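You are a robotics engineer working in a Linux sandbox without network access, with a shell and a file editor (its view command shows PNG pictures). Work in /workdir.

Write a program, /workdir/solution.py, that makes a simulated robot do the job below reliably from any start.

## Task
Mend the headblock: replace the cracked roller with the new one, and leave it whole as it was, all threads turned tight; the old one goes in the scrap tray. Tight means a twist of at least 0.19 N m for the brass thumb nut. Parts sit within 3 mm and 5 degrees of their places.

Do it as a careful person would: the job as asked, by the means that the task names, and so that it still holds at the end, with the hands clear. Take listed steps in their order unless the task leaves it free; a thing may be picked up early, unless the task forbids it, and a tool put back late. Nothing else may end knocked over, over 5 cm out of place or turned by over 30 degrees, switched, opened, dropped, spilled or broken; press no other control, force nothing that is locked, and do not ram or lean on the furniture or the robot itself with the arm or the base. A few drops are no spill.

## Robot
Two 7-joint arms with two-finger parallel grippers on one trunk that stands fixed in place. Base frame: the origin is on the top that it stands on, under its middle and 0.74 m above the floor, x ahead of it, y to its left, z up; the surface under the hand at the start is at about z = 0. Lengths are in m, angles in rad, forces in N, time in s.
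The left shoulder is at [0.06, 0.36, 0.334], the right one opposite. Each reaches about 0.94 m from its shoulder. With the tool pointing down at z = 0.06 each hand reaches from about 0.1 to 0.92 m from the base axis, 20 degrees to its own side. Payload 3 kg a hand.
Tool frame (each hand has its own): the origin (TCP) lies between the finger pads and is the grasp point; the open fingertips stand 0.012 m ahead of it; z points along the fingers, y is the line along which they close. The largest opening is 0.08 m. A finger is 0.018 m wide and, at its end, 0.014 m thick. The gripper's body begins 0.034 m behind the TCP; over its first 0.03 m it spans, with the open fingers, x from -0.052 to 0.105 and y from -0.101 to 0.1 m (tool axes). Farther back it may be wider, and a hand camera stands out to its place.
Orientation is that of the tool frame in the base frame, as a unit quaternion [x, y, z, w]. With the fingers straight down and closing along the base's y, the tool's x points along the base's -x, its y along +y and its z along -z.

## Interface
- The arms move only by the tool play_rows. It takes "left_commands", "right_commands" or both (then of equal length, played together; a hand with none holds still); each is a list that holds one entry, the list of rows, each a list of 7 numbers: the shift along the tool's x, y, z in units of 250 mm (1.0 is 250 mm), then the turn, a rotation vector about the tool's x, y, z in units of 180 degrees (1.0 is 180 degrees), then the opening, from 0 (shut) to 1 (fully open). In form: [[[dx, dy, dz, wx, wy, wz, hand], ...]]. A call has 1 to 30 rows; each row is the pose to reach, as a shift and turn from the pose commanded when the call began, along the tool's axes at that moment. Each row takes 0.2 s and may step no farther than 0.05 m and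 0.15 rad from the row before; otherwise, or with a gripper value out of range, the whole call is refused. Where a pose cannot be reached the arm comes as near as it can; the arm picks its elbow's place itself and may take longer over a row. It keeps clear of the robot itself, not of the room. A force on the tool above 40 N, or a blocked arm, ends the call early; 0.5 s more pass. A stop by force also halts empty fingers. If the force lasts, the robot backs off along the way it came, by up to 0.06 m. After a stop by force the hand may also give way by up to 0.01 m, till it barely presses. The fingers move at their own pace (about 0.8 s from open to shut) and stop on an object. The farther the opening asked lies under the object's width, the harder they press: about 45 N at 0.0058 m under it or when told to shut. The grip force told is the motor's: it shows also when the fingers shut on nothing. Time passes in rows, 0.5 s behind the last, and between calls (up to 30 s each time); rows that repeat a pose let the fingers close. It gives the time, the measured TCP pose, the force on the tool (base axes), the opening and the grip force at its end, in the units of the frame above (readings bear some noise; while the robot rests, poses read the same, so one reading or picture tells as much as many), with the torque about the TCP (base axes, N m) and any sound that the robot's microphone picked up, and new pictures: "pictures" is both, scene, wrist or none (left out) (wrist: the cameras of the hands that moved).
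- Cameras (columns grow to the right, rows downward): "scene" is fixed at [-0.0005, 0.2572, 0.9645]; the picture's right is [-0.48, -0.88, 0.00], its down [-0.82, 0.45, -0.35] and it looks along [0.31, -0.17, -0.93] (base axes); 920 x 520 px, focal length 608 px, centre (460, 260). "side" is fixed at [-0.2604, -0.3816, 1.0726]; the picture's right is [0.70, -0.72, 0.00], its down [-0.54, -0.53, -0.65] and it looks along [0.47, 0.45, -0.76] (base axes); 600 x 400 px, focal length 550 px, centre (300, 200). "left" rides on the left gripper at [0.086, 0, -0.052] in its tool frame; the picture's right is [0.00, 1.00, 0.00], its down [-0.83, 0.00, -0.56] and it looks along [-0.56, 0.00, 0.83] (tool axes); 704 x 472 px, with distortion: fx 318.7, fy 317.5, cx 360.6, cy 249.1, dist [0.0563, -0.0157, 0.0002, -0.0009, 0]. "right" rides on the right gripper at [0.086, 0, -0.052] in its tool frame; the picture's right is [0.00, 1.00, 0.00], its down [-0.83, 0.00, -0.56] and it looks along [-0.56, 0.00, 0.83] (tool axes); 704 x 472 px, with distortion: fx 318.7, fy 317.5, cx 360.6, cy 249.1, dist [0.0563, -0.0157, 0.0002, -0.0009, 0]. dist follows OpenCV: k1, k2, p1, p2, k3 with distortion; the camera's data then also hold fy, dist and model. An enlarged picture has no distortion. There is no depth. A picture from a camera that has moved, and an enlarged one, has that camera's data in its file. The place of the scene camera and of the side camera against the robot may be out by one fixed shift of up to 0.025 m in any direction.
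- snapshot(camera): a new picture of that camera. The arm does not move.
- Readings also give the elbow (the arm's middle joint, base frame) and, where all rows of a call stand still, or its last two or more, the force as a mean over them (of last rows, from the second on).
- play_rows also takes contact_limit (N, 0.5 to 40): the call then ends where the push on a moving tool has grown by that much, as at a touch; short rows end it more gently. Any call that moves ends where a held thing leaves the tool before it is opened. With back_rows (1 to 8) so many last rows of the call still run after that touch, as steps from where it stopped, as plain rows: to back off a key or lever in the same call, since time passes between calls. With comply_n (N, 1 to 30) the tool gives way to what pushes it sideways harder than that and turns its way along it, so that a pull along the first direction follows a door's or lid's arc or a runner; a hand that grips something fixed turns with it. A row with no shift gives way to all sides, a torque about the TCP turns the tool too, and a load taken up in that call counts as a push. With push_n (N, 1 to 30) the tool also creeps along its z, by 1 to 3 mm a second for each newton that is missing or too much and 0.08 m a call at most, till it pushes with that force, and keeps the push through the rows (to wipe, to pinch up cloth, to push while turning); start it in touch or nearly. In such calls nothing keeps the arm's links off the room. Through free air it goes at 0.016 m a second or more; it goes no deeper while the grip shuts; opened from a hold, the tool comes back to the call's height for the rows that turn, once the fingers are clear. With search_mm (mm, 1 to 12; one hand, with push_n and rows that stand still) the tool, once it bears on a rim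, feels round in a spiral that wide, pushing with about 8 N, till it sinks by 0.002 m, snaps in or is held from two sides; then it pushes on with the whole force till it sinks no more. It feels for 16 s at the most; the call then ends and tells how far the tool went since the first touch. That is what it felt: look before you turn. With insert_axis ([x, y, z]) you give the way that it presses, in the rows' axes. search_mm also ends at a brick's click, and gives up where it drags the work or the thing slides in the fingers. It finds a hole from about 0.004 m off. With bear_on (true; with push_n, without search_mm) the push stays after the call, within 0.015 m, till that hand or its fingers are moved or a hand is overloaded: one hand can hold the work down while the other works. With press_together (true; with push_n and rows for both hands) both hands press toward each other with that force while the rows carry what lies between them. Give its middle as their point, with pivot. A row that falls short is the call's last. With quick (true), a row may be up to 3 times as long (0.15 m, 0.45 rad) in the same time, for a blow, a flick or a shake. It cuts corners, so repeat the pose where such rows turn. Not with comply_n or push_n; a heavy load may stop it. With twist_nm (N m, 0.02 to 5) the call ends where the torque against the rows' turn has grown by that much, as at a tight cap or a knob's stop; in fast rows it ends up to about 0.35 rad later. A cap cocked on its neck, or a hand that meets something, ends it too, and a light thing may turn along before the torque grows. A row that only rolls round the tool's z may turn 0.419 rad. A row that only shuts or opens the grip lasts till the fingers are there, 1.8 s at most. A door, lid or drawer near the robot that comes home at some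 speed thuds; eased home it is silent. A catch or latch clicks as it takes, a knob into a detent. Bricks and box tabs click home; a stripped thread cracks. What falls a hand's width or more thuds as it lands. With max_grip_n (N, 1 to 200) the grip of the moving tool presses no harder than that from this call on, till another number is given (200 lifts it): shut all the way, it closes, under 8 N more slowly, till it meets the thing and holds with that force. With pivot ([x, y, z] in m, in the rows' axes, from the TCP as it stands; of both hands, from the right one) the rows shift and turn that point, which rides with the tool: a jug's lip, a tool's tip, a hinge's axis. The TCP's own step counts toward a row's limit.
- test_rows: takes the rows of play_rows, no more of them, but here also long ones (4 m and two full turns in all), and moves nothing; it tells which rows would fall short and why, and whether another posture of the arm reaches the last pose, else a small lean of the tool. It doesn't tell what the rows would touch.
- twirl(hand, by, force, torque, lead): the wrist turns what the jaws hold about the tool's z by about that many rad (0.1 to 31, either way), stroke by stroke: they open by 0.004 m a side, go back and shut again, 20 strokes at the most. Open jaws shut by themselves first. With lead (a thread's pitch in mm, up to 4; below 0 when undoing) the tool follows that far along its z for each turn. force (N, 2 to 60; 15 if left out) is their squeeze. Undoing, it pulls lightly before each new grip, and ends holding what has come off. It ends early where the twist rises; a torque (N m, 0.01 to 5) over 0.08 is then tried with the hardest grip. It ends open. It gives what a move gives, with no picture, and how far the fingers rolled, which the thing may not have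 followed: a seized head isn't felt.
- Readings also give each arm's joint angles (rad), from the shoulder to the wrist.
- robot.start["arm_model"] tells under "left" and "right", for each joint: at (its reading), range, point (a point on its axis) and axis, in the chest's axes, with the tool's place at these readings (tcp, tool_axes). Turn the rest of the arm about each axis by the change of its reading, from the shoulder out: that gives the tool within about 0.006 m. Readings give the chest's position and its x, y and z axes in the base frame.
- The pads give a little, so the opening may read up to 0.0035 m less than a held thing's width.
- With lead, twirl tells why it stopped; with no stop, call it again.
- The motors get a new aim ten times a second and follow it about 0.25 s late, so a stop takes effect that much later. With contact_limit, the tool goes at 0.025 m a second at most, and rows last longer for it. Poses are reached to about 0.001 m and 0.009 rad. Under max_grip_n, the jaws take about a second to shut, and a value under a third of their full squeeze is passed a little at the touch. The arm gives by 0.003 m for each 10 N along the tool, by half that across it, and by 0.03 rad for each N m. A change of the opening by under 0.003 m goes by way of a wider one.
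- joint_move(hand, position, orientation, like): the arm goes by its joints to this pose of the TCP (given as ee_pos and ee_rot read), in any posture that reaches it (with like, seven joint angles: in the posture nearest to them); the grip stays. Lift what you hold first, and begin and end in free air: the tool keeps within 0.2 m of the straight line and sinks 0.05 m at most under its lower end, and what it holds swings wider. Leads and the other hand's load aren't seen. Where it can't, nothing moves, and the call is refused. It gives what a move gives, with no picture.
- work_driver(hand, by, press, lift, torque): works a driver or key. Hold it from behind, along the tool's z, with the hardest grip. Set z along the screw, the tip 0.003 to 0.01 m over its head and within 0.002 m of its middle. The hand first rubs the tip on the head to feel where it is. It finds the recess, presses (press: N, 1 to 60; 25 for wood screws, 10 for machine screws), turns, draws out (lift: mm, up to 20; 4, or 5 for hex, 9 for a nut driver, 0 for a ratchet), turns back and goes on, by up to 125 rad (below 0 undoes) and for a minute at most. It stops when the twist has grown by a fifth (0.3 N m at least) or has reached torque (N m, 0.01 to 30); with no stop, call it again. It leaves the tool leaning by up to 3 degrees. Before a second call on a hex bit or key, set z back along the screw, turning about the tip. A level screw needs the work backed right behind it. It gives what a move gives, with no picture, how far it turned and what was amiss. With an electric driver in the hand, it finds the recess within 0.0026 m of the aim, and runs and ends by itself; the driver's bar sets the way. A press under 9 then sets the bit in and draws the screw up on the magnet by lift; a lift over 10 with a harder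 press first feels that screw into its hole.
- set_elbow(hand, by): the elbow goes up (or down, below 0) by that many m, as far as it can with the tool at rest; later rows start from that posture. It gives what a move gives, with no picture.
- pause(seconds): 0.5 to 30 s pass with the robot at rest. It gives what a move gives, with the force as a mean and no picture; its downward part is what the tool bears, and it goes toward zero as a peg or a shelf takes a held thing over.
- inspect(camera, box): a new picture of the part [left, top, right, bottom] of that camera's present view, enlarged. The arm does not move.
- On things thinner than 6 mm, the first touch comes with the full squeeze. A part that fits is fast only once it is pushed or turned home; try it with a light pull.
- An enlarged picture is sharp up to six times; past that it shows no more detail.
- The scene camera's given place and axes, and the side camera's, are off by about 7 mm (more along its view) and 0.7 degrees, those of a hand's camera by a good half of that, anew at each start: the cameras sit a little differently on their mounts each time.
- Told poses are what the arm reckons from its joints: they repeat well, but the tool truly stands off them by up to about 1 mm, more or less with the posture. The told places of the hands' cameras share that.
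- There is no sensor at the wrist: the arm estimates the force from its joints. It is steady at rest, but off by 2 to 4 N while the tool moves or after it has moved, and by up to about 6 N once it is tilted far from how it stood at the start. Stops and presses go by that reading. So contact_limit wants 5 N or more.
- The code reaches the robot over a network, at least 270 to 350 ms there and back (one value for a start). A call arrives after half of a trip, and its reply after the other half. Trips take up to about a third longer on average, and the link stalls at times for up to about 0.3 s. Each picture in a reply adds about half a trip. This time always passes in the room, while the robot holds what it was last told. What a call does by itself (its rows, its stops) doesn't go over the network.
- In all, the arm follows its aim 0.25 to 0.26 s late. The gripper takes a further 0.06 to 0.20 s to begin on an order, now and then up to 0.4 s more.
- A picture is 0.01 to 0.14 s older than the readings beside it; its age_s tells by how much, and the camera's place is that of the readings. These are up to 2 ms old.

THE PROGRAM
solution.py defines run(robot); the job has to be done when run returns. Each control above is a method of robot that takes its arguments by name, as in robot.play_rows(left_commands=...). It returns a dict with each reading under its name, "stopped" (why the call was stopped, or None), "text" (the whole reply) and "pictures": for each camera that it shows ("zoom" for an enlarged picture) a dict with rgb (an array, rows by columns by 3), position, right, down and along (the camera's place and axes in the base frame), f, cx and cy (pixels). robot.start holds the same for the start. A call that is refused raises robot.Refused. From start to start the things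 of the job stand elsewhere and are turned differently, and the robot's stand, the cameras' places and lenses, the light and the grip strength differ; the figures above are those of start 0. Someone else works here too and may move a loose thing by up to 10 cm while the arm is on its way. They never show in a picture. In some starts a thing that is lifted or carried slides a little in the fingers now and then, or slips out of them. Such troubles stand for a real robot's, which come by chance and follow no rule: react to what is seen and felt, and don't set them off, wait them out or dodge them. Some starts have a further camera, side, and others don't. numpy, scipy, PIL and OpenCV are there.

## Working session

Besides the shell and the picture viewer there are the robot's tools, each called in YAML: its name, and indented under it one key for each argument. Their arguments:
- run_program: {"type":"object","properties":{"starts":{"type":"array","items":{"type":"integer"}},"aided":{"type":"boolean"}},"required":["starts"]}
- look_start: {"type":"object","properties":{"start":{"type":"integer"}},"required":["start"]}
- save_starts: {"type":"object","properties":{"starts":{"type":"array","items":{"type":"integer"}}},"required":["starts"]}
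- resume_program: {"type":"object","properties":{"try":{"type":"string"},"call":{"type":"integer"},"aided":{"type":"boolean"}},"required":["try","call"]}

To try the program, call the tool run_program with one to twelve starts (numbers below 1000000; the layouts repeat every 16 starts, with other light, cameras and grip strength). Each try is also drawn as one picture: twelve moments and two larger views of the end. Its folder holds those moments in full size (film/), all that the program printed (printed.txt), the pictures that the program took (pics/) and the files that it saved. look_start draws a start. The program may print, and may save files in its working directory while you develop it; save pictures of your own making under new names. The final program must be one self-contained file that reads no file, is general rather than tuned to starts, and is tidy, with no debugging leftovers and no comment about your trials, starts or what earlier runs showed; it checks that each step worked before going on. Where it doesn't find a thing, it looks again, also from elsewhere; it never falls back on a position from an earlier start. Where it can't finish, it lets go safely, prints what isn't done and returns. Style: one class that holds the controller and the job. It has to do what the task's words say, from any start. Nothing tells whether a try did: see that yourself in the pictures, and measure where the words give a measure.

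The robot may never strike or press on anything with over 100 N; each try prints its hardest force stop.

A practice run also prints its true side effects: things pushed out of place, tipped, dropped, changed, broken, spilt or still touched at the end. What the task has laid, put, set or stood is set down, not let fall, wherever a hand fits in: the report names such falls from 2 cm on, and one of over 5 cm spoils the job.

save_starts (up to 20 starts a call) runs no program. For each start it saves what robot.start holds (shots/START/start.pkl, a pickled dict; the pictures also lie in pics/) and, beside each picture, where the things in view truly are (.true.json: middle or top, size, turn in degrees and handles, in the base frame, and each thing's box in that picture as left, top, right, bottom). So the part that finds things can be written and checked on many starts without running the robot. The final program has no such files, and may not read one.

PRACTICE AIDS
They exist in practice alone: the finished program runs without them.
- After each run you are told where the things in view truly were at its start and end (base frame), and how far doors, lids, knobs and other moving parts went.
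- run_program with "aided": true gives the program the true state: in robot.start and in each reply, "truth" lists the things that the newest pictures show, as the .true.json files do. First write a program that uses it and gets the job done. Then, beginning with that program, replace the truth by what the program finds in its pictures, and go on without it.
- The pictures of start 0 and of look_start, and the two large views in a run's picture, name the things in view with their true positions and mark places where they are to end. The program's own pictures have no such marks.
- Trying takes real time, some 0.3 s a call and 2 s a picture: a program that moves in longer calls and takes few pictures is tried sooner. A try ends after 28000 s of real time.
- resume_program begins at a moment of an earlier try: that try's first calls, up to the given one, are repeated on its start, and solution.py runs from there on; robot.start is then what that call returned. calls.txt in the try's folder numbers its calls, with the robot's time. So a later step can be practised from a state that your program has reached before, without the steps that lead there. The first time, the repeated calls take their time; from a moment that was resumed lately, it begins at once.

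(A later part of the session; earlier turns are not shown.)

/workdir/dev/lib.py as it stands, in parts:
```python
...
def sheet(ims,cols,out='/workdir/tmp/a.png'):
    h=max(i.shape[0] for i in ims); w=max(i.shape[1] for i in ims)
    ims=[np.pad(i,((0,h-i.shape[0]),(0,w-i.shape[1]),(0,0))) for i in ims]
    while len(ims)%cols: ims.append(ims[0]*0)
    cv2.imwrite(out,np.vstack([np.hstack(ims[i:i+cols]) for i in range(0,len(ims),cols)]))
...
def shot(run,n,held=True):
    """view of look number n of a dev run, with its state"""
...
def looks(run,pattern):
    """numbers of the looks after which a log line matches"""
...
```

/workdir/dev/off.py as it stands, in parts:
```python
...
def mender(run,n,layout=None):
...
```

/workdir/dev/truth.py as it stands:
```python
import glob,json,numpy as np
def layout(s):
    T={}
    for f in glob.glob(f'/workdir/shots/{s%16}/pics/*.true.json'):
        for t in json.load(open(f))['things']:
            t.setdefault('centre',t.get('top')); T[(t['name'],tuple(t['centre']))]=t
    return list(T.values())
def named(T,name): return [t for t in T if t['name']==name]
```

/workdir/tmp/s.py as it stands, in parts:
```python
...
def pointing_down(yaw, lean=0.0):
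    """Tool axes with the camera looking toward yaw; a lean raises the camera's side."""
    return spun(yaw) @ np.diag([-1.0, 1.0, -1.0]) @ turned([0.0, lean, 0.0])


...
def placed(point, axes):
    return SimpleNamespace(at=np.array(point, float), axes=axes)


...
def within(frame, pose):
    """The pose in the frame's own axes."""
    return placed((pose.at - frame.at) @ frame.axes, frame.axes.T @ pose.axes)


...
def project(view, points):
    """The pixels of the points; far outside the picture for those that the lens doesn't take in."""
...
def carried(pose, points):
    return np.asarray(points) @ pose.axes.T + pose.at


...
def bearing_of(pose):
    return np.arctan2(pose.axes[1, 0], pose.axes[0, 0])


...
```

```bash
cd /workdir && ls runs/033*/ | head; cat runs/033*/printed.txt | head -40; grep -n "CASE\|sight\|fallen" runs/033*/log.txt | cut -c1-330 | head -90; cat dev/off.py; cat dev/lib.py
```

```text
calls.txt
film
film.png
log.txt
pics
printed.txt
solution.py
states.pkl
side OK 29+34 s [0.3689 0.2507 0.0101] true off [-1.1  1.7  0.1]
heads OK 25+53 s [0.3803 0.2302 0.0095] true off [-0.7  1.2 -0.5]
spindle OK 19+68 s [0.1465 0.0613 0.0099] true off [-0.5  2.3 -0.1]
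post OK 28+189 s [ 0.3709 -0.1354  0.0098] true off [-0.1  1.6 -0.2]
edge OK 25+32 s [0.1555 0.0909 0.0096] true off [-1.5  1.9 -0.4]
recover: the fingers meet something beside the new roller.
between OK 28+59 s [0.2299 0.1124 0.0281] true off [-1.1  1.4  0.1]
carry: the fingers meet something beside the new roller.
carry: the arm met something.
carry: the fingers meet something beside the new roller.
carry: the fingers meet something beside the new roller.
carry: the arm met something.
carry: the arm met something.
carry: the fingers meet something beside the new roller.
carry: the arm met something.
1:365.8 CASE side
5:371.6 sight ['NEW_ROLLER'] | [0.3655 0.2476 0.0096] c1.18 q0.90 t0
14:414.3 sight ['LEAFLET'] | [0.543  0.1189 0.0001] c1.00 q0.66 t0 | [0.545  0.0493 0.0001] c0.76 q0.63 t0 | [0.54   0.2202 0.0001] c0.65 q0.57 t0 | [ 0.5472 -0.0227 -0.    ] c0.62 q0.47 t0
15:414.3 sight ['SCRAP_TRAY'] | [ 0.2813 -0.0858 -0.0001] c0.92 q0.90 t0 | [ 0.2933 -0.0791  0.0001] c0.82 q0.46 t0 | [ 0.2813 -0.0876 -0.0001] c0.73 q0.23 t0 | [ 0.3009 -0.3169 -0.0001] c0.47 q0.15 t0
16:414.3 sight ['SPARES_TRAY'] | [0.2715 0.3253 0.    ] c1.00 q0.88 t0 | [ 0.3781  0.5502 -0.0002] c0.37 q0.24 t0 | [0.3703 0.5405 0.0003] c0.43 q0.19 t0 | [ 0.3703  0.5408 -0.0001] c0.42 q0.19 t0
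17:414.3 sight ['BLOCK'] | [ 0.2475  0.1263 -0.    ] c0.84 q0.69 t0 | [0.2554 0.1521 0.0001] c0.55 q0.18 t0 | [ 0.2603  0.1504 -0.0002] c0.55 q0.17 t0 | [0.2542 0.1892 0.0002] c0.65 q0.12 t0
26:429.4 sight ['NEW_ROLLER'] | [0.3689 0.2507 0.0101] c0.71 q0.94 t0 | [0.4843 0.1515 0.048 ] c0.26 q0.65 t39 | [0.3631 0.2494 0.023 ] c0.54 q0.27 t90 | [0.4672 0.1523 0.066 ] c0.24 q0.54 t57 | [0.3971 0.2386 0.0744] c0.24 q0.28 t50
27:429.4 fallen new roller [0.3689 0.2507 0.0101] tilt 0 true off [-1.1  1.7  0.1]
29:429.4 CASE heads
33:436.1 sight ['NEW_ROLLER'] | [0.3693 0.2508 0.0094] c1.20 q0.89 t0
42:466.8 sight ['LEAFLET'] | [ 0.5436  0.1026 -0.0001] c0.99 q0.62 t0 | [0.5451 0.0496 0.    ] c0.76 q0.63 t0 | [0.5401 0.2204 0.0001] c0.64 q0.57 t0 | [ 0.5473 -0.0224 -0.0001] c0.63 q0.46 t0
43:466.8 sight ['SCRAP_TRAY'] | [ 0.2822 -0.0857 -0.0002] c0.92 q0.92 t0 | [ 0.2934 -0.0787  0.0002] c0.82 q0.41 t0 | [ 0.2783 -0.0778 -0.0002] c0.73 q0.23 t0 | [ 0.3028 -0.3201  0.0001] c0.47 q0.18 t0
44:466.8 sight ['SPARES_TRAY'] | [0.2714 0.3253 0.0001] c1.00 q0.89 t0 | [ 0.3809  0.5569 -0.0001] c0.38 q0.23 t0 | [ 0.3705  0.5429 -0.0002] c0.43 q0.18 t0 | [0.3596 0.5413 0.0002] c0.42 q0.18 t0
45:466.8 sight ['BLOCK'] | [ 0.2476  0.1262 -0.    ] c0.77 q0.66 t0 | [0.2446 0.1421 0.0001] c0.55 q0.32 t0 | [0.2436 0.1914 0.0002] c0.59 q0.17 t0 | [0.2301 0.1849 0.0001] c0.54 q0.08 t0
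54:481.8 sight ['NEW_ROLLER'] | [0.2423 0.1573 0.0501] c0.70 q0.85 t0 | [0.2406 0.1516 0.061 ] c0.56 q0.33 t89 | [0.2429 0.1514 0.0214] c0.75 q0.30 t90
55:481.8 fallen new roller [0.2423 0.1573 0.0501] tilt 0 true off [-0.7  1.3  0.1]
68:507.3 CASE spindle
72:509.6 sight ['NEW_ROLLER'] | [0.3802 0.2311 0.0089] c1.19 q0.89 t0
81:539.1 sight ['LEAFLET'] | [ 0.5437  0.1006 -0.    ] c0.99 q0.62 t0 | [ 0.5448  0.0632 -0.    ] c0.74 q0.64 t0 | [ 0.5403  0.2204 -0.    ] c0.65 q0.57 t0 | [ 0.5474 -0.0227 -0.    ] c0.66 q0.46 t0
82:539.1 sight ['SCRAP_TRAY'] | [ 0.2826 -0.0859 -0.0001] c0.91 q0.89 t0 | [ 0.2934 -0.0788  0.    ] c0.82 q0.47 t0 | [ 0.2814 -0.0856 -0.0003] c0.73 q0.21 t0 | [ 0.3153 -0.3107  0.0001] c0.47 q0.22 t0
83:539.1 sight ['SPARES_TRAY'] | [0.2714 0.3254 0.0001] c1.00 q0.89 t0 | [ 0.3742  0.5514 -0.0001] c0.37 q0.24 t0 | [ 0.3714  0.5394 -0.0002] c0.42 q0.19 t0 | [0.3707 0.5413 0.0002] c0.43 q0.13 t0
84:539.1 sight ['BLOCK'] | [ 0.2475  0.1266 -0.0001] c0.75 q0.67 t0 | [0.2607 0.1507 0.0003] c0.55 q0.17 t0 | [0.2569 0.1951 0.    ] c0.64 q0.13 t0 | [0.2602 0.1484 0.    ] c0.55 q0.14 t0
93:554.0 sight ['NEW_ROLLER'] | [0.2263 0.0701 0.0329] c0.94 q0.90 t90 | [ 0.3469 -0.0766  0.0709] c0.33 q0.62 t35 | [0.2214 0.069  0.022 ] c0.81 q0.34 t87 | [0.0831 0.0303 0.092 ] c0.78 q0.27 t60 | [0.2318 0.0662 0.0499] c0.57 q0.19 t31
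94:554.0 fallen new roller [0.2263 0.0701 0.0329] tilt 90 true off [-0.7  2.1 -0.1]
112:594.4 sight ['NEW_ROLLER'] | [0.1465 0.0613 0.0099] c0.67 q0.96 t0 | [0.0213 0.0263 0.0852] c0.71 q0.65 t65 | [0.0064 0.0354 0.0656] c0.68 q0.61 t65 | [-0.0098  0.044   0.0474] c0.59 q0.37 t65 | [ 0.0587 -0.0175  0.09  ] c0.54 q0.26 t78
113:594.4 fallen new roller [0.1465 0.0613 0.0099] tilt 0 true off [-0.5  2.3 -0.1]
115:594.4 CASE post
119:605.4 sight ['NEW_ROLLER'] | [0.1459 0.0608 0.0092] c1.20 q0.95 t0 | [ 0.0082 -0.0112  0.0127] c0.37 q0.15 t0 | [ 0.2519 -0.0122  0.0115] c0.16 q0.15 t0 | [0.0453 0.0417 0.0139] c0.23 q0.10 t0
128:640.6 sight ['LEAFLET'] | [0.5435 0.1027 0.0002] c0.96 q0.62 t0 | [ 0.5452  0.0497 -0.    ] c0.76 q0.63 t0 | [0.5398 0.2328 0.0003] c0.64 q0.52 t0 | [ 0.5473 -0.0227  0.    ] c0.62 q0.48 t0
129:640.6 sight ['SCRAP_TRAY'] | [ 0.2825 -0.0859 -0.0002] c0.92 q0.89 t0 | [ 0.2939 -0.0789  0.    ] c0.83 q0.47 t0 | [ 0.2812 -0.0854  0.0001] c0.73 q0.24 t0 | [ 0.3154 -0.3097 -0.0001] c0.47 q0.20 t0
130:640.6 sight ['SPARES_TRAY'] | [0.2719 0.3253 0.0002] c1.00 q0.93 t0 | [ 0.3768  0.5539 -0.0003] c0.38 q0.24 t0 | [0.3724 0.5434 0.    ] c0.43 q0.19 t0 | [0.3712 0.5404 0.0001] c0.43 q0.11 t0
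131:640.6 sight ['BLOCK'] | [ 0.2478  0.1261 -0.0001] c0.83 q0.65 t0 | [ 0.245   0.192  -0.0004] c0.65 q0.18 t0 | [0.2574 0.1875 0.0002] c0.65 q0.12 t0 | [ 0.2603  0.1492 -0.    ] c0.54 q0.14 t0
140:655.8 sight ['NEW_ROLLER'] | [0.3027 0.0664 0.0326] c0.96 q0.40 t82 | [0.3062 0.0683 0.0098] c0.79 q0.28 t114 | [0.2994 0.059  0.0475] c0.67 q0.28 t69 | [ 0.3779 -0.0919  0.0593] c0.33 q0.47 t52 | [ 0.3532 -0.0775  0.0588] c0.30 q0.50 t36
144:670.9 sight ['LEAFLET'] | [0.543  0.1229 0.0001] c0.99 q0.67 t0 | [0.5452 0.0497 0.0001] c0.76 q0.63 t0 | [0.5398 0.2302 0.0002] c0.65 q0.53 t0 | [ 0.5472 -0.0188 -0.0001] c0.60 q0.47 t0
145:670.9 sight ['SCRAP_TRAY'] | [ 0.2829 -0.086  -0.0004] c0.92 q0.89 t0 | [ 0.2956 -0.0795  0.    ] c0.82 q0.43 t0 | [ 0.2817 -0.0856 -0.    ] c0.73 q0.24 t0 | [ 0.3163 -0.3124 -0.0002] c0.47 q0.25 t0
146:670.9 sight ['SPARES_TRAY'] | [ 0.2715  0.3253 -0.0001] c1.00 q0.90 t0 | [0.3719 0.5406 0.0003] c0.43 q0.20 t0 | [ 0.3704  0.5399 -0.0002] c0.44 q0.18 t0 | [ 0.3755  0.5557 -0.0002] c0.38 q0.14 t0
147:670.9 sight ['BLOCK'] | [ 0.2477  0.1261 -0.0002] c0.80 q0.64 t0 | [0.2569 0.1504 0.0003] c0.54 q0.18 t0 | [0.2535 0.1869 0.0001] c0.62 q0.13 t0 | [0.258  0.1427 0.0001] c0.55 q0.14 t0
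149:670.9 sight ['NEW_ROLLER'] | [ 0.0696 -0.4928  0.0115] c0.68 q0.26 t0 | [ 0.5401 -0.4912  0.0111] c0.60 q0.27 t0 | [ 0.4373 -0.4891  0.0139] c0.61 q0.17 t0 | [ 0.3132 -0.4878  0.0123] c0.63 q0.14 t0
150:670.9 sight ['NEW_ROLLER'] | [ 0.5881 -0.4545  0.0612] c0.89 q0.78 t61 | [ 0.5791 -0.4466  0.0758] c0.91 q0.76 t61 | [0.3019 0.0665 0.03  ] c0.96 q0.65 t86 | [0.3005 0.07   0.0114] c0.92 q0.45 t70 | [ 0.6002 -0.4627  0.0469] c0.84 q0.43 t60
157:691.8 sight ['NEW_ROLLER'] | [ 0.6303 -0.4881  0.004 ] c0.62 q0.42 t88 | [ 0.7113 -0.3703  0.0786] c0.63 q0.40 t35 | [ 0.7277 -0.3581  0.0671] c0.69 q0.26 t35 | [ 0.6303 -0.5415  0.0035] c0.53 q0.30 t69 | [ 0.6239 -0.4976  0.0228] c0.50 q0.27 t80
158:691.8 fallen new roller [ 0.6303 -0.4881  0.004 ] tilt 88 true off [ 327.3 -550.1  -29. ]
164:714.1 sight ['LEAFLET'] | [ 0.5437  0.103  -0.0001] c0.99 q0.62 t0 | [0.5452 0.0495 0.    ] c0.76 q0.63 t0 | [ 0.5404  0.2203 -0.0003] c0.65 q0.56 t0 | [ 0.5474 -0.0225 -0.0001] c0.62 q0.46 t0
165:714.1 sight ['SCRAP_TRAY'] | [ 0.2825 -0.0858 -0.0002] c0.92 q0.90 t0 | [ 0.2936 -0.0788  0.    ] c0.83 q0.44 t0 | [ 0.2814 -0.0864 -0.0001] c0.74 q0.23 t0 | [ 0.3159 -0.3116  0.    ] c0.47 q0.29 t0
166:714.1 sight ['SPARES_TRAY'] | [ 0.2715  0.3255 -0.0002] c1.00 q0.88 t0 | [0.3687 0.5443 0.0003] c0.43 q0.17 t0 | [0.3694 0.5391 0.0001] c0.43 q0.13 t0 | [0.3799 0.5504 0.    ] c0.38 q0.14 t0
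167:714.1 sight ['BLOCK'] | [ 0.2477  0.1263 -0.0001] c0.82 q0.64 t0 | [ 0.249   0.1908 -0.0001] c0.64 q0.19 t0 | [ 0.2544  0.1515 -0.    ] c0.54 q0.17 t0 | [0.2574 0.1461 0.0002] c0.55 q0.14 t0
169:714.1 sight ['NEW_ROLLER'] | [ 0.0702 -0.4917  0.0141] c0.69 q0.24 t0 | [ 0.5389 -0.4918  0.0132] c0.66 q0.22 t0 | [ 0.2995 -0.4903  0.0074] c0.63 q0.19 t0 | [ 0.318  -0.4888  0.0115] c0.63 q0.13 t0
170:714.1 sight ['NEW_ROLLER'] | [ 0.5815 -0.4498  0.0696] c0.92 q0.78 t61 | [0.3017 0.0667 0.0305] c0.96 q0.66 t85 | [ 0.6082 -0.4694  0.0344] c0.84 q0.57 t60 | [ 0.5846 -0.4603  0.0508] c0.89 q0.47 t61 | [0.3019 0.0713 0.0186] c0.91 q0.40 t7
176:739.5 sight ['LEAFLET'] | [0.5431 0.1181 0.0002] c1.00 q0.65 t0 | [0.5451 0.0496 0.0001] c0.76 q0.63 t0 | [0.54   0.2204 0.0002] c0.64 q0.56 t0 | [ 0.5469 -0.0062 -0.0001] c0.60 q0.52 t0
177:739.5 sight ['SCRAP_TRAY'] | [ 0.2827 -0.0857 -0.0001] c0.91 q0.84 t0 | [ 0.2953 -0.0794 -0.0002] c0.82 q0.46 t0 | [ 0.2815 -0.0862 -0.0003] c0.73 q0.20 t0 | [ 0.2994 -0.3093 -0.0002] c0.47 q0.16 t0
178:739.5 sight ['SPARES_TRAY'] | [0.2716 0.3253 0.0002] c1.00 q0.91 t0 | [ 0.3597  0.542  -0.0002] c0.42 q0.22 t0 | [ 0.372   0.5421 -0.0002] c0.42 q0.19 t0 | [0.3762 0.5546 0.0001] c0.38 q0.14 t0
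179:739.5 sight ['BLOCK'] | [ 0.2478  0.1263 -0.0001] c0.80 q0.65 t0 | [ 0.2479  0.1844 -0.    ] c0.62 q0.19 t0 | [ 0.2561  0.1513 -0.0001] c0.55 q0.17 t0 | [0.2547 0.1886 0.0003] c0.62 q0.12 t0
181:739.5 sight ['NEW_ROLLER'] | [ 0.0699 -0.4923  0.0122] c0.67 q0.21 t0 | [ 0.5374 -0.4893  0.0163] c0.63 q0.23 t0 | [ 0.3038 -0.4916  0.0128] c0.65 q0.15 t0 | [ 0.208  -0.4925  0.011 ] c0.62 q0.15 t0
182:739.5 sight ['NEW_ROLLER'] | [ 0.5847 -0.4599  0.0513] c0.86 q0.79 t61 | [ 0.5846 -0.4503  0.0688] c0.90 q0.77 t61 | [0.3019 0.0667 0.0296] c0.95 q0.63 t86 | [ 0.607  -0.4676  0.0369] c0.82 q0.57 t61 | [0.3007 0.0701 0.0134] c0.91 q0.38 t75
188:765.9 sight ['LEAFLET'] | [ 0.5428  0.1267 -0.    ] c0.99 q0.67 t0 | [ 0.5451  0.05   -0.0001] c0.77 q0.64 t0 | [0.54   0.2204 0.0002] c0.64 q0.57 t0 | [ 0.5473 -0.0229 -0.    ] c0.60 q0.46 t0
189:765.9 sight ['SCRAP_TRAY'] | [ 0.2825 -0.086  -0.0001] c0.92 q0.87 t0 | [ 0.2935 -0.0789  0.    ] c0.82 q0.45 t0 | [ 0.2817 -0.0845  0.0002] c0.73 q0.24 t0 | [ 0.3156 -0.3107  0.0001] c0.47 q0.28 t0
190:765.9 sight ['SPARES_TRAY'] | [0.2717 0.3253 0.0002] c1.00 q0.87 t0 | [ 0.3701  0.5513 -0.0001] c0.37 q0.17 t0 | [ 0.3697  0.5386 -0.0002] c0.43 q0.14 t0 | [0.37   0.5409 0.    ] c0.42 q0.14 t0
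191:765.9 sight ['BLOCK'] | [ 0.2477  0.1264 -0.0002] c0.80 q0.65 t0 | [0.2606 0.1498 0.0002] c0.54 q0.15 t0 | [0.2559 0.1451 0.0003] c0.54 q0.14 t0 | [0.2553 0.1898 0.0002] c0.62 q0.11 t0
193:765.9 sight ['NEW_ROLLER'] | [ 0.0719 -0.4901  0.0158] c0.68 q0.25 t0 | [ 0.538  -0.4901  0.0138] c0.62 q0.24 t0 | [ 0.2954 -0.4889  0.0145] c0.62 q0.20 t0 | [ 0.3163 -0.4873  0.0123] c0.64 q0.13 t0
194:765.9 sight ['NEW_ROLLER'] | [0.3016 0.065  0.0322] c0.93 q0.91 t91 | [ 0.5887 -0.4532  0.0623] c0.89 q0.76 t61 | [0.3018 0.0663 0.0312] c0.96 q0.68 t85 | [ 0.577  -0.4449  0.078 ] c0.91 q0.56 t60 | [ 0.6012 -0.4633  0.0441] c0.85 q0.43 t60
212:811.0 sight ['NEW_ROLLER'] | [ 0.3709 -0.1354  0.0098] c0.69 q0.97 t0 | [0.2405 0.0212 0.0164] c0.51 q0.54 t43 | [0.2717 0.0177 0.0131] c0.47 q0.39 t41 | [ 0.327  -0.274   0.0156] c0.43 q0.30 t51 | [ 0.3707 -0.1356  0.0297] c0.47 q0.26 t2
213:811.0 fallen new roller [ 0.3709 -0.1354  0.0098] tilt 0 true off [-0.1  1.6 -0.2]
215:811.0 CASE edge
219:818.4 sight ['NEW_ROLLER'] | [ 0.3708 -0.1358  0.0094] c1.13 q0.98 t0 | [0.2561 0.0044 0.0117] c0.25 q0.18 t0 | [ 0.3337 -0.2509  0.0156] c0.21 q0.15 t0
228:851.8 sight ['LEAFLET'] | [0.5436 0.1014 0.0003] c0.99 q0.61 t0 | [0.5452 0.0498 0.0001] c0.76 q0.63 t0 | [0.5399 0.2317 0.0001] c0.64 q0.53 t0 | [ 0.5474 -0.0226  0.0001] c0.60 q0.46 t0
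229:851.8 sight ['SCRAP_TRAY'] | [ 0.2823 -0.0857 -0.0002] c0.92 q0.92 t0 | [ 0.294  -0.0789  0.0001] c0.82 q0.49 t0 | [ 0.2821 -0.0846 -0.0001] c0.73 q0.25 t0 | [ 0.3158 -0.3109  0.    ] c0.47 q0.26 t0
230:851.8 sight ['SPARES_TRAY'] | [0.2715 0.3253 0.0001] c1.00 q0.90 t0 | [ 0.3594  0.5397 -0.    ] c0.42 q0.23 t0 | [ 0.3593  0.5397 -0.0001] c0.43 q0.21 t0 | [ 0.3746  0.5508 -0.    ] c0.37 q0.24 t0
231:851.8 sight ['BLOCK'] | [ 0.2476  0.1264 -0.0002] c0.82 q0.70 t0 | [ 0.2428  0.1912 -0.0002] c0.64 q0.16 t0 | [0.1358 0.1265 0.0001] c0.55 q0.15 t0 | [0.2627 0.1921 0.0001] c0.64 q0.13 t0
240:867.7 sight ['NEW_ROLLER'] | [0.1555 0.0909 0.0096] c0.70 q0.96 t0 | [0.1534 0.09   0.0249] c0.51 q0.28 t16 | [ 0.301  -0.0443  0.0795] c0.31 q0.44 t30 | [0.0439 0.0383 0.0719] c0.39 q0.30 t50 | [0.0408 0.0474 0.0219] c0.29 q0.14 t74
241:867.7 fallen new roller [0.1555 0.0909 0.0096] tilt 0 true off [-1.5  1.9 -0.4]
243:867.7 CASE between
247:879.7 sight ['NEW_ROLLER'] | [0.1556 0.0905 0.0091] c1.18 q0.97 t0 | [0.2638 0.0927 0.0125] c0.50 q0.26 t0 | [0.2536 0.1437 0.0117] c0.35 q0.22 t0 | [0.2448 0.1345 0.0149] c0.31 q0.16 t0
256:913.7 sight ['LEAFLET'] | [0.5436 0.1028 0.0002] c0.99 q0.62 t0 | [0.5452 0.0501 0.0001] c0.75 q0.64 t0 | [0.5399 0.2328 0.0002] c0.64 q0.53 t0 | [ 0.5474 -0.0218 -0.0001] c0.65 q0.48 t0
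257:913.7 sight ['SCRAP_TRAY'] | [ 0.2826 -0.0856 -0.0002] c0.92 q0.92 t0 | [ 0.2954 -0.0792  0.    ] c0.82 q0.47 t0 | [ 0.2814 -0.0871  0.0001] c0.73 q0.23 t0 | [ 0.3158 -0.3114 -0.0001] c0.46 q0.25 t0
258:913.7 sight ['SPARES_TRAY'] | [ 0.2717  0.325  -0.0002] c1.00 q0.88 t0 | [ 0.3589  0.5424 -0.0003] c0.42 q0.18 t0 | [0.3784 0.5523 0.    ] c0.37 q0.19 t0 | [0.3697 0.542  0.0001] c0.43 q0.10 t0
259:913.7 sight ['BLOCK'] | [ 0.2477  0.1263 -0.0003] c0.69 q0.69 t0 | [ 0.2469  0.1839 -0.0001] c0.59 q0.17 t0 | [0.2338 0.1521 0.0003] c0.64 q0.14 t0 | [ 0.2292  0.1063 -0.0004] c0.57 q0.08 t0
268:928.9 sight ['NEW_ROLLER'] | [0.2299 0.1124 0.0281] c0.70 q0.93 t1 | [0.2297 0.1123 0.0281] c0.59 q0.88 t1 | [ 0.3154 -0.0368  0.0921] c0.29 q0.51 t52 | [0.2348 0.0982 0.0614] c0.29 q0.22 t39 | [0.2101 0.1147 0.0768] c0.26 q0.17 t77
269:928.9 fallen new roller [0.2299 0.1124 0.0281] tilt 1 true off [-1.1  1.4  0.1]
283:955.1 sight ['LEAFLET'] | [0.5435 0.1105 0.0002] c1.00 q0.63 t0 | [0.5453 0.0496 0.    ] c0.76 q0.64 t0 | [ 0.5401  0.2348 -0.0001] c0.65 q0.53 t0 | [ 0.5474 -0.0224  0.0002] c0.61 q0.48 t0
284:955.1 sight ['SCRAP_TRAY'] | [ 0.2825 -0.0856 -0.0001] c0.92 q0.89 t0 | [ 0.2951 -0.0791  0.0001] c0.82 q0.49 t0 | [ 0.2825 -0.087  -0.0004] c0.73 q0.20 t0 | [ 0.3157 -0.3104 -0.0002] c0.47 q0.24 t0
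285:955.1 sight ['SPARES_TRAY'] | [ 0.2718  0.3254 -0.0001] c1.00 q0.92 t0 | [ 0.3641  0.5545 -0.0002] c0.44 q0.20 t0 | [ 0.3783  0.5526 -0.0003] c0.38 q0.21 t0 | [ 0.3708  0.5419 -0.0001] c0.43 q0.18 t0
286:955.1 sight ['BLOCK'] | [ 0.2477  0.1265 -0.0004] c0.76 q0.69 t0 | [0.2463 0.1954 0.0002] c0.64 q0.18 t0 | [0.2619 0.1917 0.0001] c0.64 q0.16 t0 | [0.2563 0.1425 0.0003] c0.56 q0.14 t0
289:955.1 CASE rim
304:980.5 sight ['LEAFLET'] | [0.5428 0.1359 0.    ] c0.94 q0.67 t0 | [0.5438 0.0994 0.0001] c0.96 q0.62 t0 | [ 0.5453  0.0499 -0.    ] c0.77 q0.64 t0 | [0.5403 0.2202 0.0001] c0.63 q0.57 t0
305:980.5 sight ['SCRAP_TRAY'] | [ 0.2825 -0.0858 -0.0002] c0.92 q0.88 t0 | [ 0.2953 -0.0795 -0.0001] c0.82 q0.45 t0 | [ 0.2824 -0.0847 -0.0001] c0.73 q0.25 t0 | [ 0.3549 -0.3912 -0.0003] c0.47 q0.21 t0
306:980.5 sight ['SPARES_TRAY'] | [ 0.2717  0.3253 -0.    ] c1.00 q0.88 t0 | [0.3727 0.5417 0.    ] c0.42 q0.21 t0 | [0.3721 0.5411 0.0001] c0.42 q0.21 t0 | [0.3711 0.5491 0.0003] c0.37 q0.11 t0
307:980.5 sight ['BLOCK'] | [ 0.2477  0.1261 -0.0002] c0.77 q0.70 t0 | [0.2472 0.1924 0.0001] c0.64 q0.19 t0 | [0.2568 0.1419 0.0002] c0.55 q0.13 t0 | [0.2658 0.1007 0.    ] c0.53 q0.13 t0
319:1003.1 sight ['LEAFLET'] | [0.5432 0.119  0.0001] c0.99 q0.66 t0 | [0.5452 0.0498 0.0001] c0.76 q0.64 t0 | [0.5403 0.2202 0.0002] c0.65 q0.57 t0 | [ 0.5473 -0.0225  0.0001] c0.64 q0.48 t0
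320:1003.1 sight ['SCRAP_TRAY'] | [ 0.2823 -0.0858 -0.0002] c0.91 q0.93 t0 | [ 0.2936 -0.0789 -0.    ] c0.82 q0.51 t0 | [ 0.2817 -0.0854 -0.0002] c0.73 q0.22 t0 | [ 0.3647 -0.4135 -0.0001] c0.47 q0.22 t0
321:1003.1 sight ['SPARES_TRAY'] | [0.2719 0.3254 0.0001] c1.00 q0.92 t0 | [ 0.3705  0.5387 -0.0002] c0.42 q0.21 t0 | [ 0.3705  0.5382 -0.0001] c0.43 q0.20 t0 | [0.3744 0.5522 0.0001] c0.37 q0.14 t0
322:1003.1 sight ['BLOCK'] | [ 0.2477  0.1263 -0.    ] c0.75 q0.69 t0 | [0.2641 0.1934 0.    ] c0.62 q0.16 t0 | [0.2566 0.1504 0.0003] c0.54 q0.18 t0 | [0.2546 0.1516 0.0001] c0.54 q0.18 t0
# offline controller from a recorded state
exec(open('/workdir/dev/lib.py').read())
exec(compile(open('/workdir/solution.py').read(),'solution.py','exec'))
def mender(run,n,layout=None):
    S=states('/workdir/runs/'+run); st=[s for s in S if s['shot']==n][0]
    m=HeadblockMender.__new__(HeadblockMender); m.__dict__.update(st)
    m.empty=np.unpackbits(st['empty'])[:ROOM[...,0].size].reshape(ROOM.shape[:3]).astype(bool)
    lay=int(run.split('start')[1])%16
    start=pickle.load(open(f'/workdir/shots/{lay}/start.pkl','rb'))
    m.arms={h:read_arm(start,h) for h in SIDE}
    for p in m.parts: p.shape={'nut':NUT,'cover':COVER,'cracked roller':OLD_ROLLER,'new roller':NEW_ROLLER}[p.name]
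    m.note=lambda *a: print(*a); m.record=lambda: None
    return m
def plot(m,extra=(),size=1.0):
    im=np.full((int(700*size),int(1100*size),3),255,np.uint8)
    px=lambda p:(int((0.58-p[1])*1000*size),int((0.66-p[0])*1000*size))
    for p in m.tops(): c=int(max(0,220-p[2]*2500)); cv2.circle(im,px(p),max(1,int(3*size)),(c,c,c),-1)
    for a in m.arms.values(): cv2.circle(im,px(a.points[0]),int(100*size),(255,0,0),1)
    for pts,col in extra: cv2.polylines(im,[np.array([px(p) for p in pts])],True,col,1)
    return im
import sys,pickle,glob,json,time
sys.path.insert(0,'/workdir/dev')
from truth import *
for _f in ('a_geom','b_vision'):
    exec(compile(open(f'/workdir/dev/{_f}.py').read(),_f+'.py','exec'))
np.set_printoptions(precision=4,suppress=True,linewidth=170)
def load(f):
    if f.endswith('.pkl'): return pickle.load(open(f,'rb'))
    p=json.load(open(f[:-4]+'.json')); p['rgb']=cv2.imread(f)[...,::-1].copy(); return p
def draw(view, items, zoom=3, pad=25, size=None):
    eye=eye_of(view); P=[]
    for shape,pose in items:
        p,_=edges_of(shape,(eye.at-pose.at)@pose.axes); P.append(project(view,carried(pose,p)))
    P=np.vstack(P); H,W=view.clear.shape; P=P[(P>0).all(1)&(P<[W,H]).all(1)]
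    if not len(P): return np.zeros((size or 50,size or 50,3),np.uint8)
    lo=np.maximum(P.min(0)-pad,0).astype(int); hi=np.minimum(P.max(0)+pad,[W,H]).astype(int)
    im=(view.rgb*(0.6+0.4*view.clear[...,None]))[lo[1]:hi[1],lo[0]:hi[0],::-1].astype(np.uint8)
    if size: zoom=size/max(im.shape[:2])
    im=cv2.resize(im,None,fx=zoom,fy=zoom,interpolation=cv2.INTER_CUBIC)
    for x,y in (P-lo+.5)*zoom-.5: cv2.circle(im,(int(round(x*8)),int(round(y*8))),8,(255,0,255),-1,cv2.LINE_AA,3)
    if size:
        o=np.zeros((size,size,3),np.uint8); im=im[:size,:size]; o[:im.shape[0],:im.shape[1]]=im; im=o
    return im
def sheet(ims,cols,out='/workdir/tmp/a.png'):
    h=max(i.shape[0] for i in ims); w=max(i.shape[1] for i in ims)
    ims=[np.pad(i,((0,h-i.shape[0]),(0,w-i.shape[1]),(0,0))) for i in ims]
    while len(ims)%cols: ims.append(ims[0]*0)
    cv2.imwrite(out,np.vstack([np.hstack(ims[i:i+cols]) for i in range(0,len(ims),cols)]))
def shp(**k): return shaped(**k)
def response(views, shape, poses):
    """mean contrast exactly on the model's edges"""
    tot=[]
    for v,p in zip(views,poses if isinstance(poses,list) else [poses]*len(views)):
        f=probe(v,shape,p,0)
        if f: tot.append(firmness(f.contrast[:,0]).mean()+0.002*f.change[:,0].mean())
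    return np.mean(tot) if tot else 0
def tune(views, make, x0, steps, poses):
    from scipy.optimize import minimize
    x0=np.array(x0,float); steps=np.array(steps,float)
    r=minimize(lambda d:-response(views,make(*(x0+d*steps)),poses),np.zeros(len(x0)),method='Nelder-Mead',options=dict(initial_simplex=np.vstack([np.zeros(len(x0)),np.eye(len(x0))]),xatol=.02,fatol=1e-4))
    return (x0+r.x*steps),-r.fun
def mk(f,mount,opening=.08):
    p=load(f); v=view_of(p,mount)
    if 'ee' in p:
        tool=placed(p['ee'][0],Rotation.from_quat(p['ee'][1]).as_matrix())
        for side in (-1,1): hide(v,carried(tool,finger_corners(opening,side)))
    return v
def states(d):
    out=[]
    with open(d+'/states.pkl','rb') as f:
        while True:
            try: out.append(pickle.load(f))
            except EOFError: return out
def shot(run,n,held=True):
    """view of look number n of a dev run, with its state"""
    d='/workdir/runs/'+run
    S=[s for s in states(d)]; seen={}
    for s in S: seen.setdefault(s['shot'],s)
    st=seen[n]; files=[f for f in sorted(glob.glob(d+'/pics/*_right.png')+glob.glob(d+'/pics/*_left.png'),key=lambda f:int(f.split('/')[-1].split('_')[0])) if '/000_' not in f]; h=st['hand']
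    v=view_of(load(files[n-min(seen)]),S[-1]['mounts'][h] if 'mounts' in st else S[-1]['mount']); r=st['state']
    v.tool=placed(r[h+'_ee_pos'],Rotation.from_quat(r[h+'_ee_rot']).as_matrix()); v.st=SimpleNamespace(**st); v.file=files[n-min(seen)]
    for side in (-1,1): hide(v,carried(v.tool,finger_corners(r[h+'_gripper_width'],side)))
    return v
def looks(run,pattern):
    """numbers of the looks after which a log line matches"""
    import re; out=[]; n=0
    for l in open('/workdir/runs/'+run+'/log.txt'):
        w=l.split()
        if len(w)>2 and w[1]=='look': n=int(w[2])
        if re.search(pattern,l): out.append(n)
    return out
```

```bash
cd /workdir && for d in runs/024* runs/031*; do awk -v d=$d '/STEP/{s=$0; sub(/^[0-9.]+ STEP /,"",s)} / plan /{ if ($7<0.002) print d, s, $4,$5,$6,$7}' $d/log.txt; done | sed 's/runs.//' | awk '{k=$0; sub(/^[^ ]+ /,"",k); sub(/ margin [^ ]+/,"",k); c[k]++} END{for(k in c) print c[k],k}' | sort -k2 | head -60
```

```text
3 do up the first nut room -0.003
11 do up the first nut room -0.004
3 do up the second nut room -0.003
12 do up the second nut room -0.004
1 put the cover on room -0.008
```

```bash
cd /workdir && sed -n 269,282p runs/033*/log.txt | cut -c1-200; cat > tmp/t1.py <<'E'
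exec(open('dev/off.py').read())
import re
run=glob.glob('runs/033*')[0].split('/')[1]; print(run)
print(looks(run,'fallen|sight \[.NEW_ROLLER'))
E
python3 tmp/t1.py
```

```text
928.9 fallen new roller [0.2299 0.1124 0.0281] tilt 1 true off [-1.1  1.4  0.1]
928.9 plan 1 margin 0.054 room 0.003 [0.2299 0.1124 0.0386] yaw 22
935.9 look 116 [0.2299 0.113  0.1591]
937.9 look 117 [0.23   0.1124 0.0783]
937.9 fetch new roller q 0.95 [0.2299 0.112  0.0278] [-0.0461 -0.3379 -0.3053] true off [-1.1  1.  -0.2]
941.0 stop stopped in row 2 (right hand): the force on the tool changed by as much as was asked; the commanded pose now lies on the row's line, as far along as the tool got [0.2298 0.1121 0.0609] [0.2
941.0 lower gap 22.6 off [-0.1  0.1] [-2.2  0.8  1.9]
942.2 stop stopped in row 2 (right hand): the force on the tool changed by as much as was asked; the commanded pose now lies on the row's line, as far along as the tool got [0.23  0.112 0.061] [0.2299
942.2 lower gap 22.7 off [ 0.1 -0. ] [-1.3 -0.3  1.4]
942.2 TROUBLE the fingers meet something beside the new roller
943.6 STEP recover
947.6 look 118 [0.2805 0.0492 0.3599]
952.0 look 119 [ 0.2999 -0.1504  0.4191]
955.1 look 120 [0.3003 0.1206 0.4003]
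033_start124
[30, 37, 37, 39, 46, 46, 51, 58, 58, 64, 64, 66, 73, 76, 76, 79, 79, 83, 83, 87, 87, 91, 91, 97, 97, 99, 106, 106, 108, 115, 115]/workdir/tmp/t1.py:4: SyntaxWarning: invalid escape sequence '\['
  print(looks(run,'fallen|sight \[.NEW_ROLLER'))
```

```bash
cd /workdir && cat > tmp/t1.py <<'E'
exec(open('dev/off.py').read())
run='033_start124'
v=shot(run,117); m=mender(run,117)
print(np.degrees(bearing_of(m.block)), within(m.block,m.new_roller.pose).at)
v2=shot(run,116)
ims=[cv2.resize(x.rgb[...,::-1].astype(np.uint8),None,fx=1,fy=1) for x in (v2,v)]
for x,im in zip((v2,v),ims):
    tool=placed([0.2298,0.1121,0.0609],pointing_down(np.radians(22)))
    for side in (-1,1):
        P=project(x,carried(tool,[(-.009,side*.024,.012),(.009,side*.024,.012),(.009,side*.038,.012),(-.009,side*.038,.012)]))
        cv2.polylines(im,[P.round().astype(np.int32)],True,(255,0,255),1)
        print(within(m.block,placed(carried(tool,(0,side*.031,.012)),np.eye(3))).at)
sheet(ims,2)
E
python3 tmp/t1.py
```

```text
-79.74008476249374 [ 0.0105 -0.02    0.0281]
[ 0.0411 -0.0138  0.0489]
[-0.0196 -0.0264  0.0489]
[ 0.0411 -0.0138  0.0489]
[-0.0196 -0.0264  0.0489]
```

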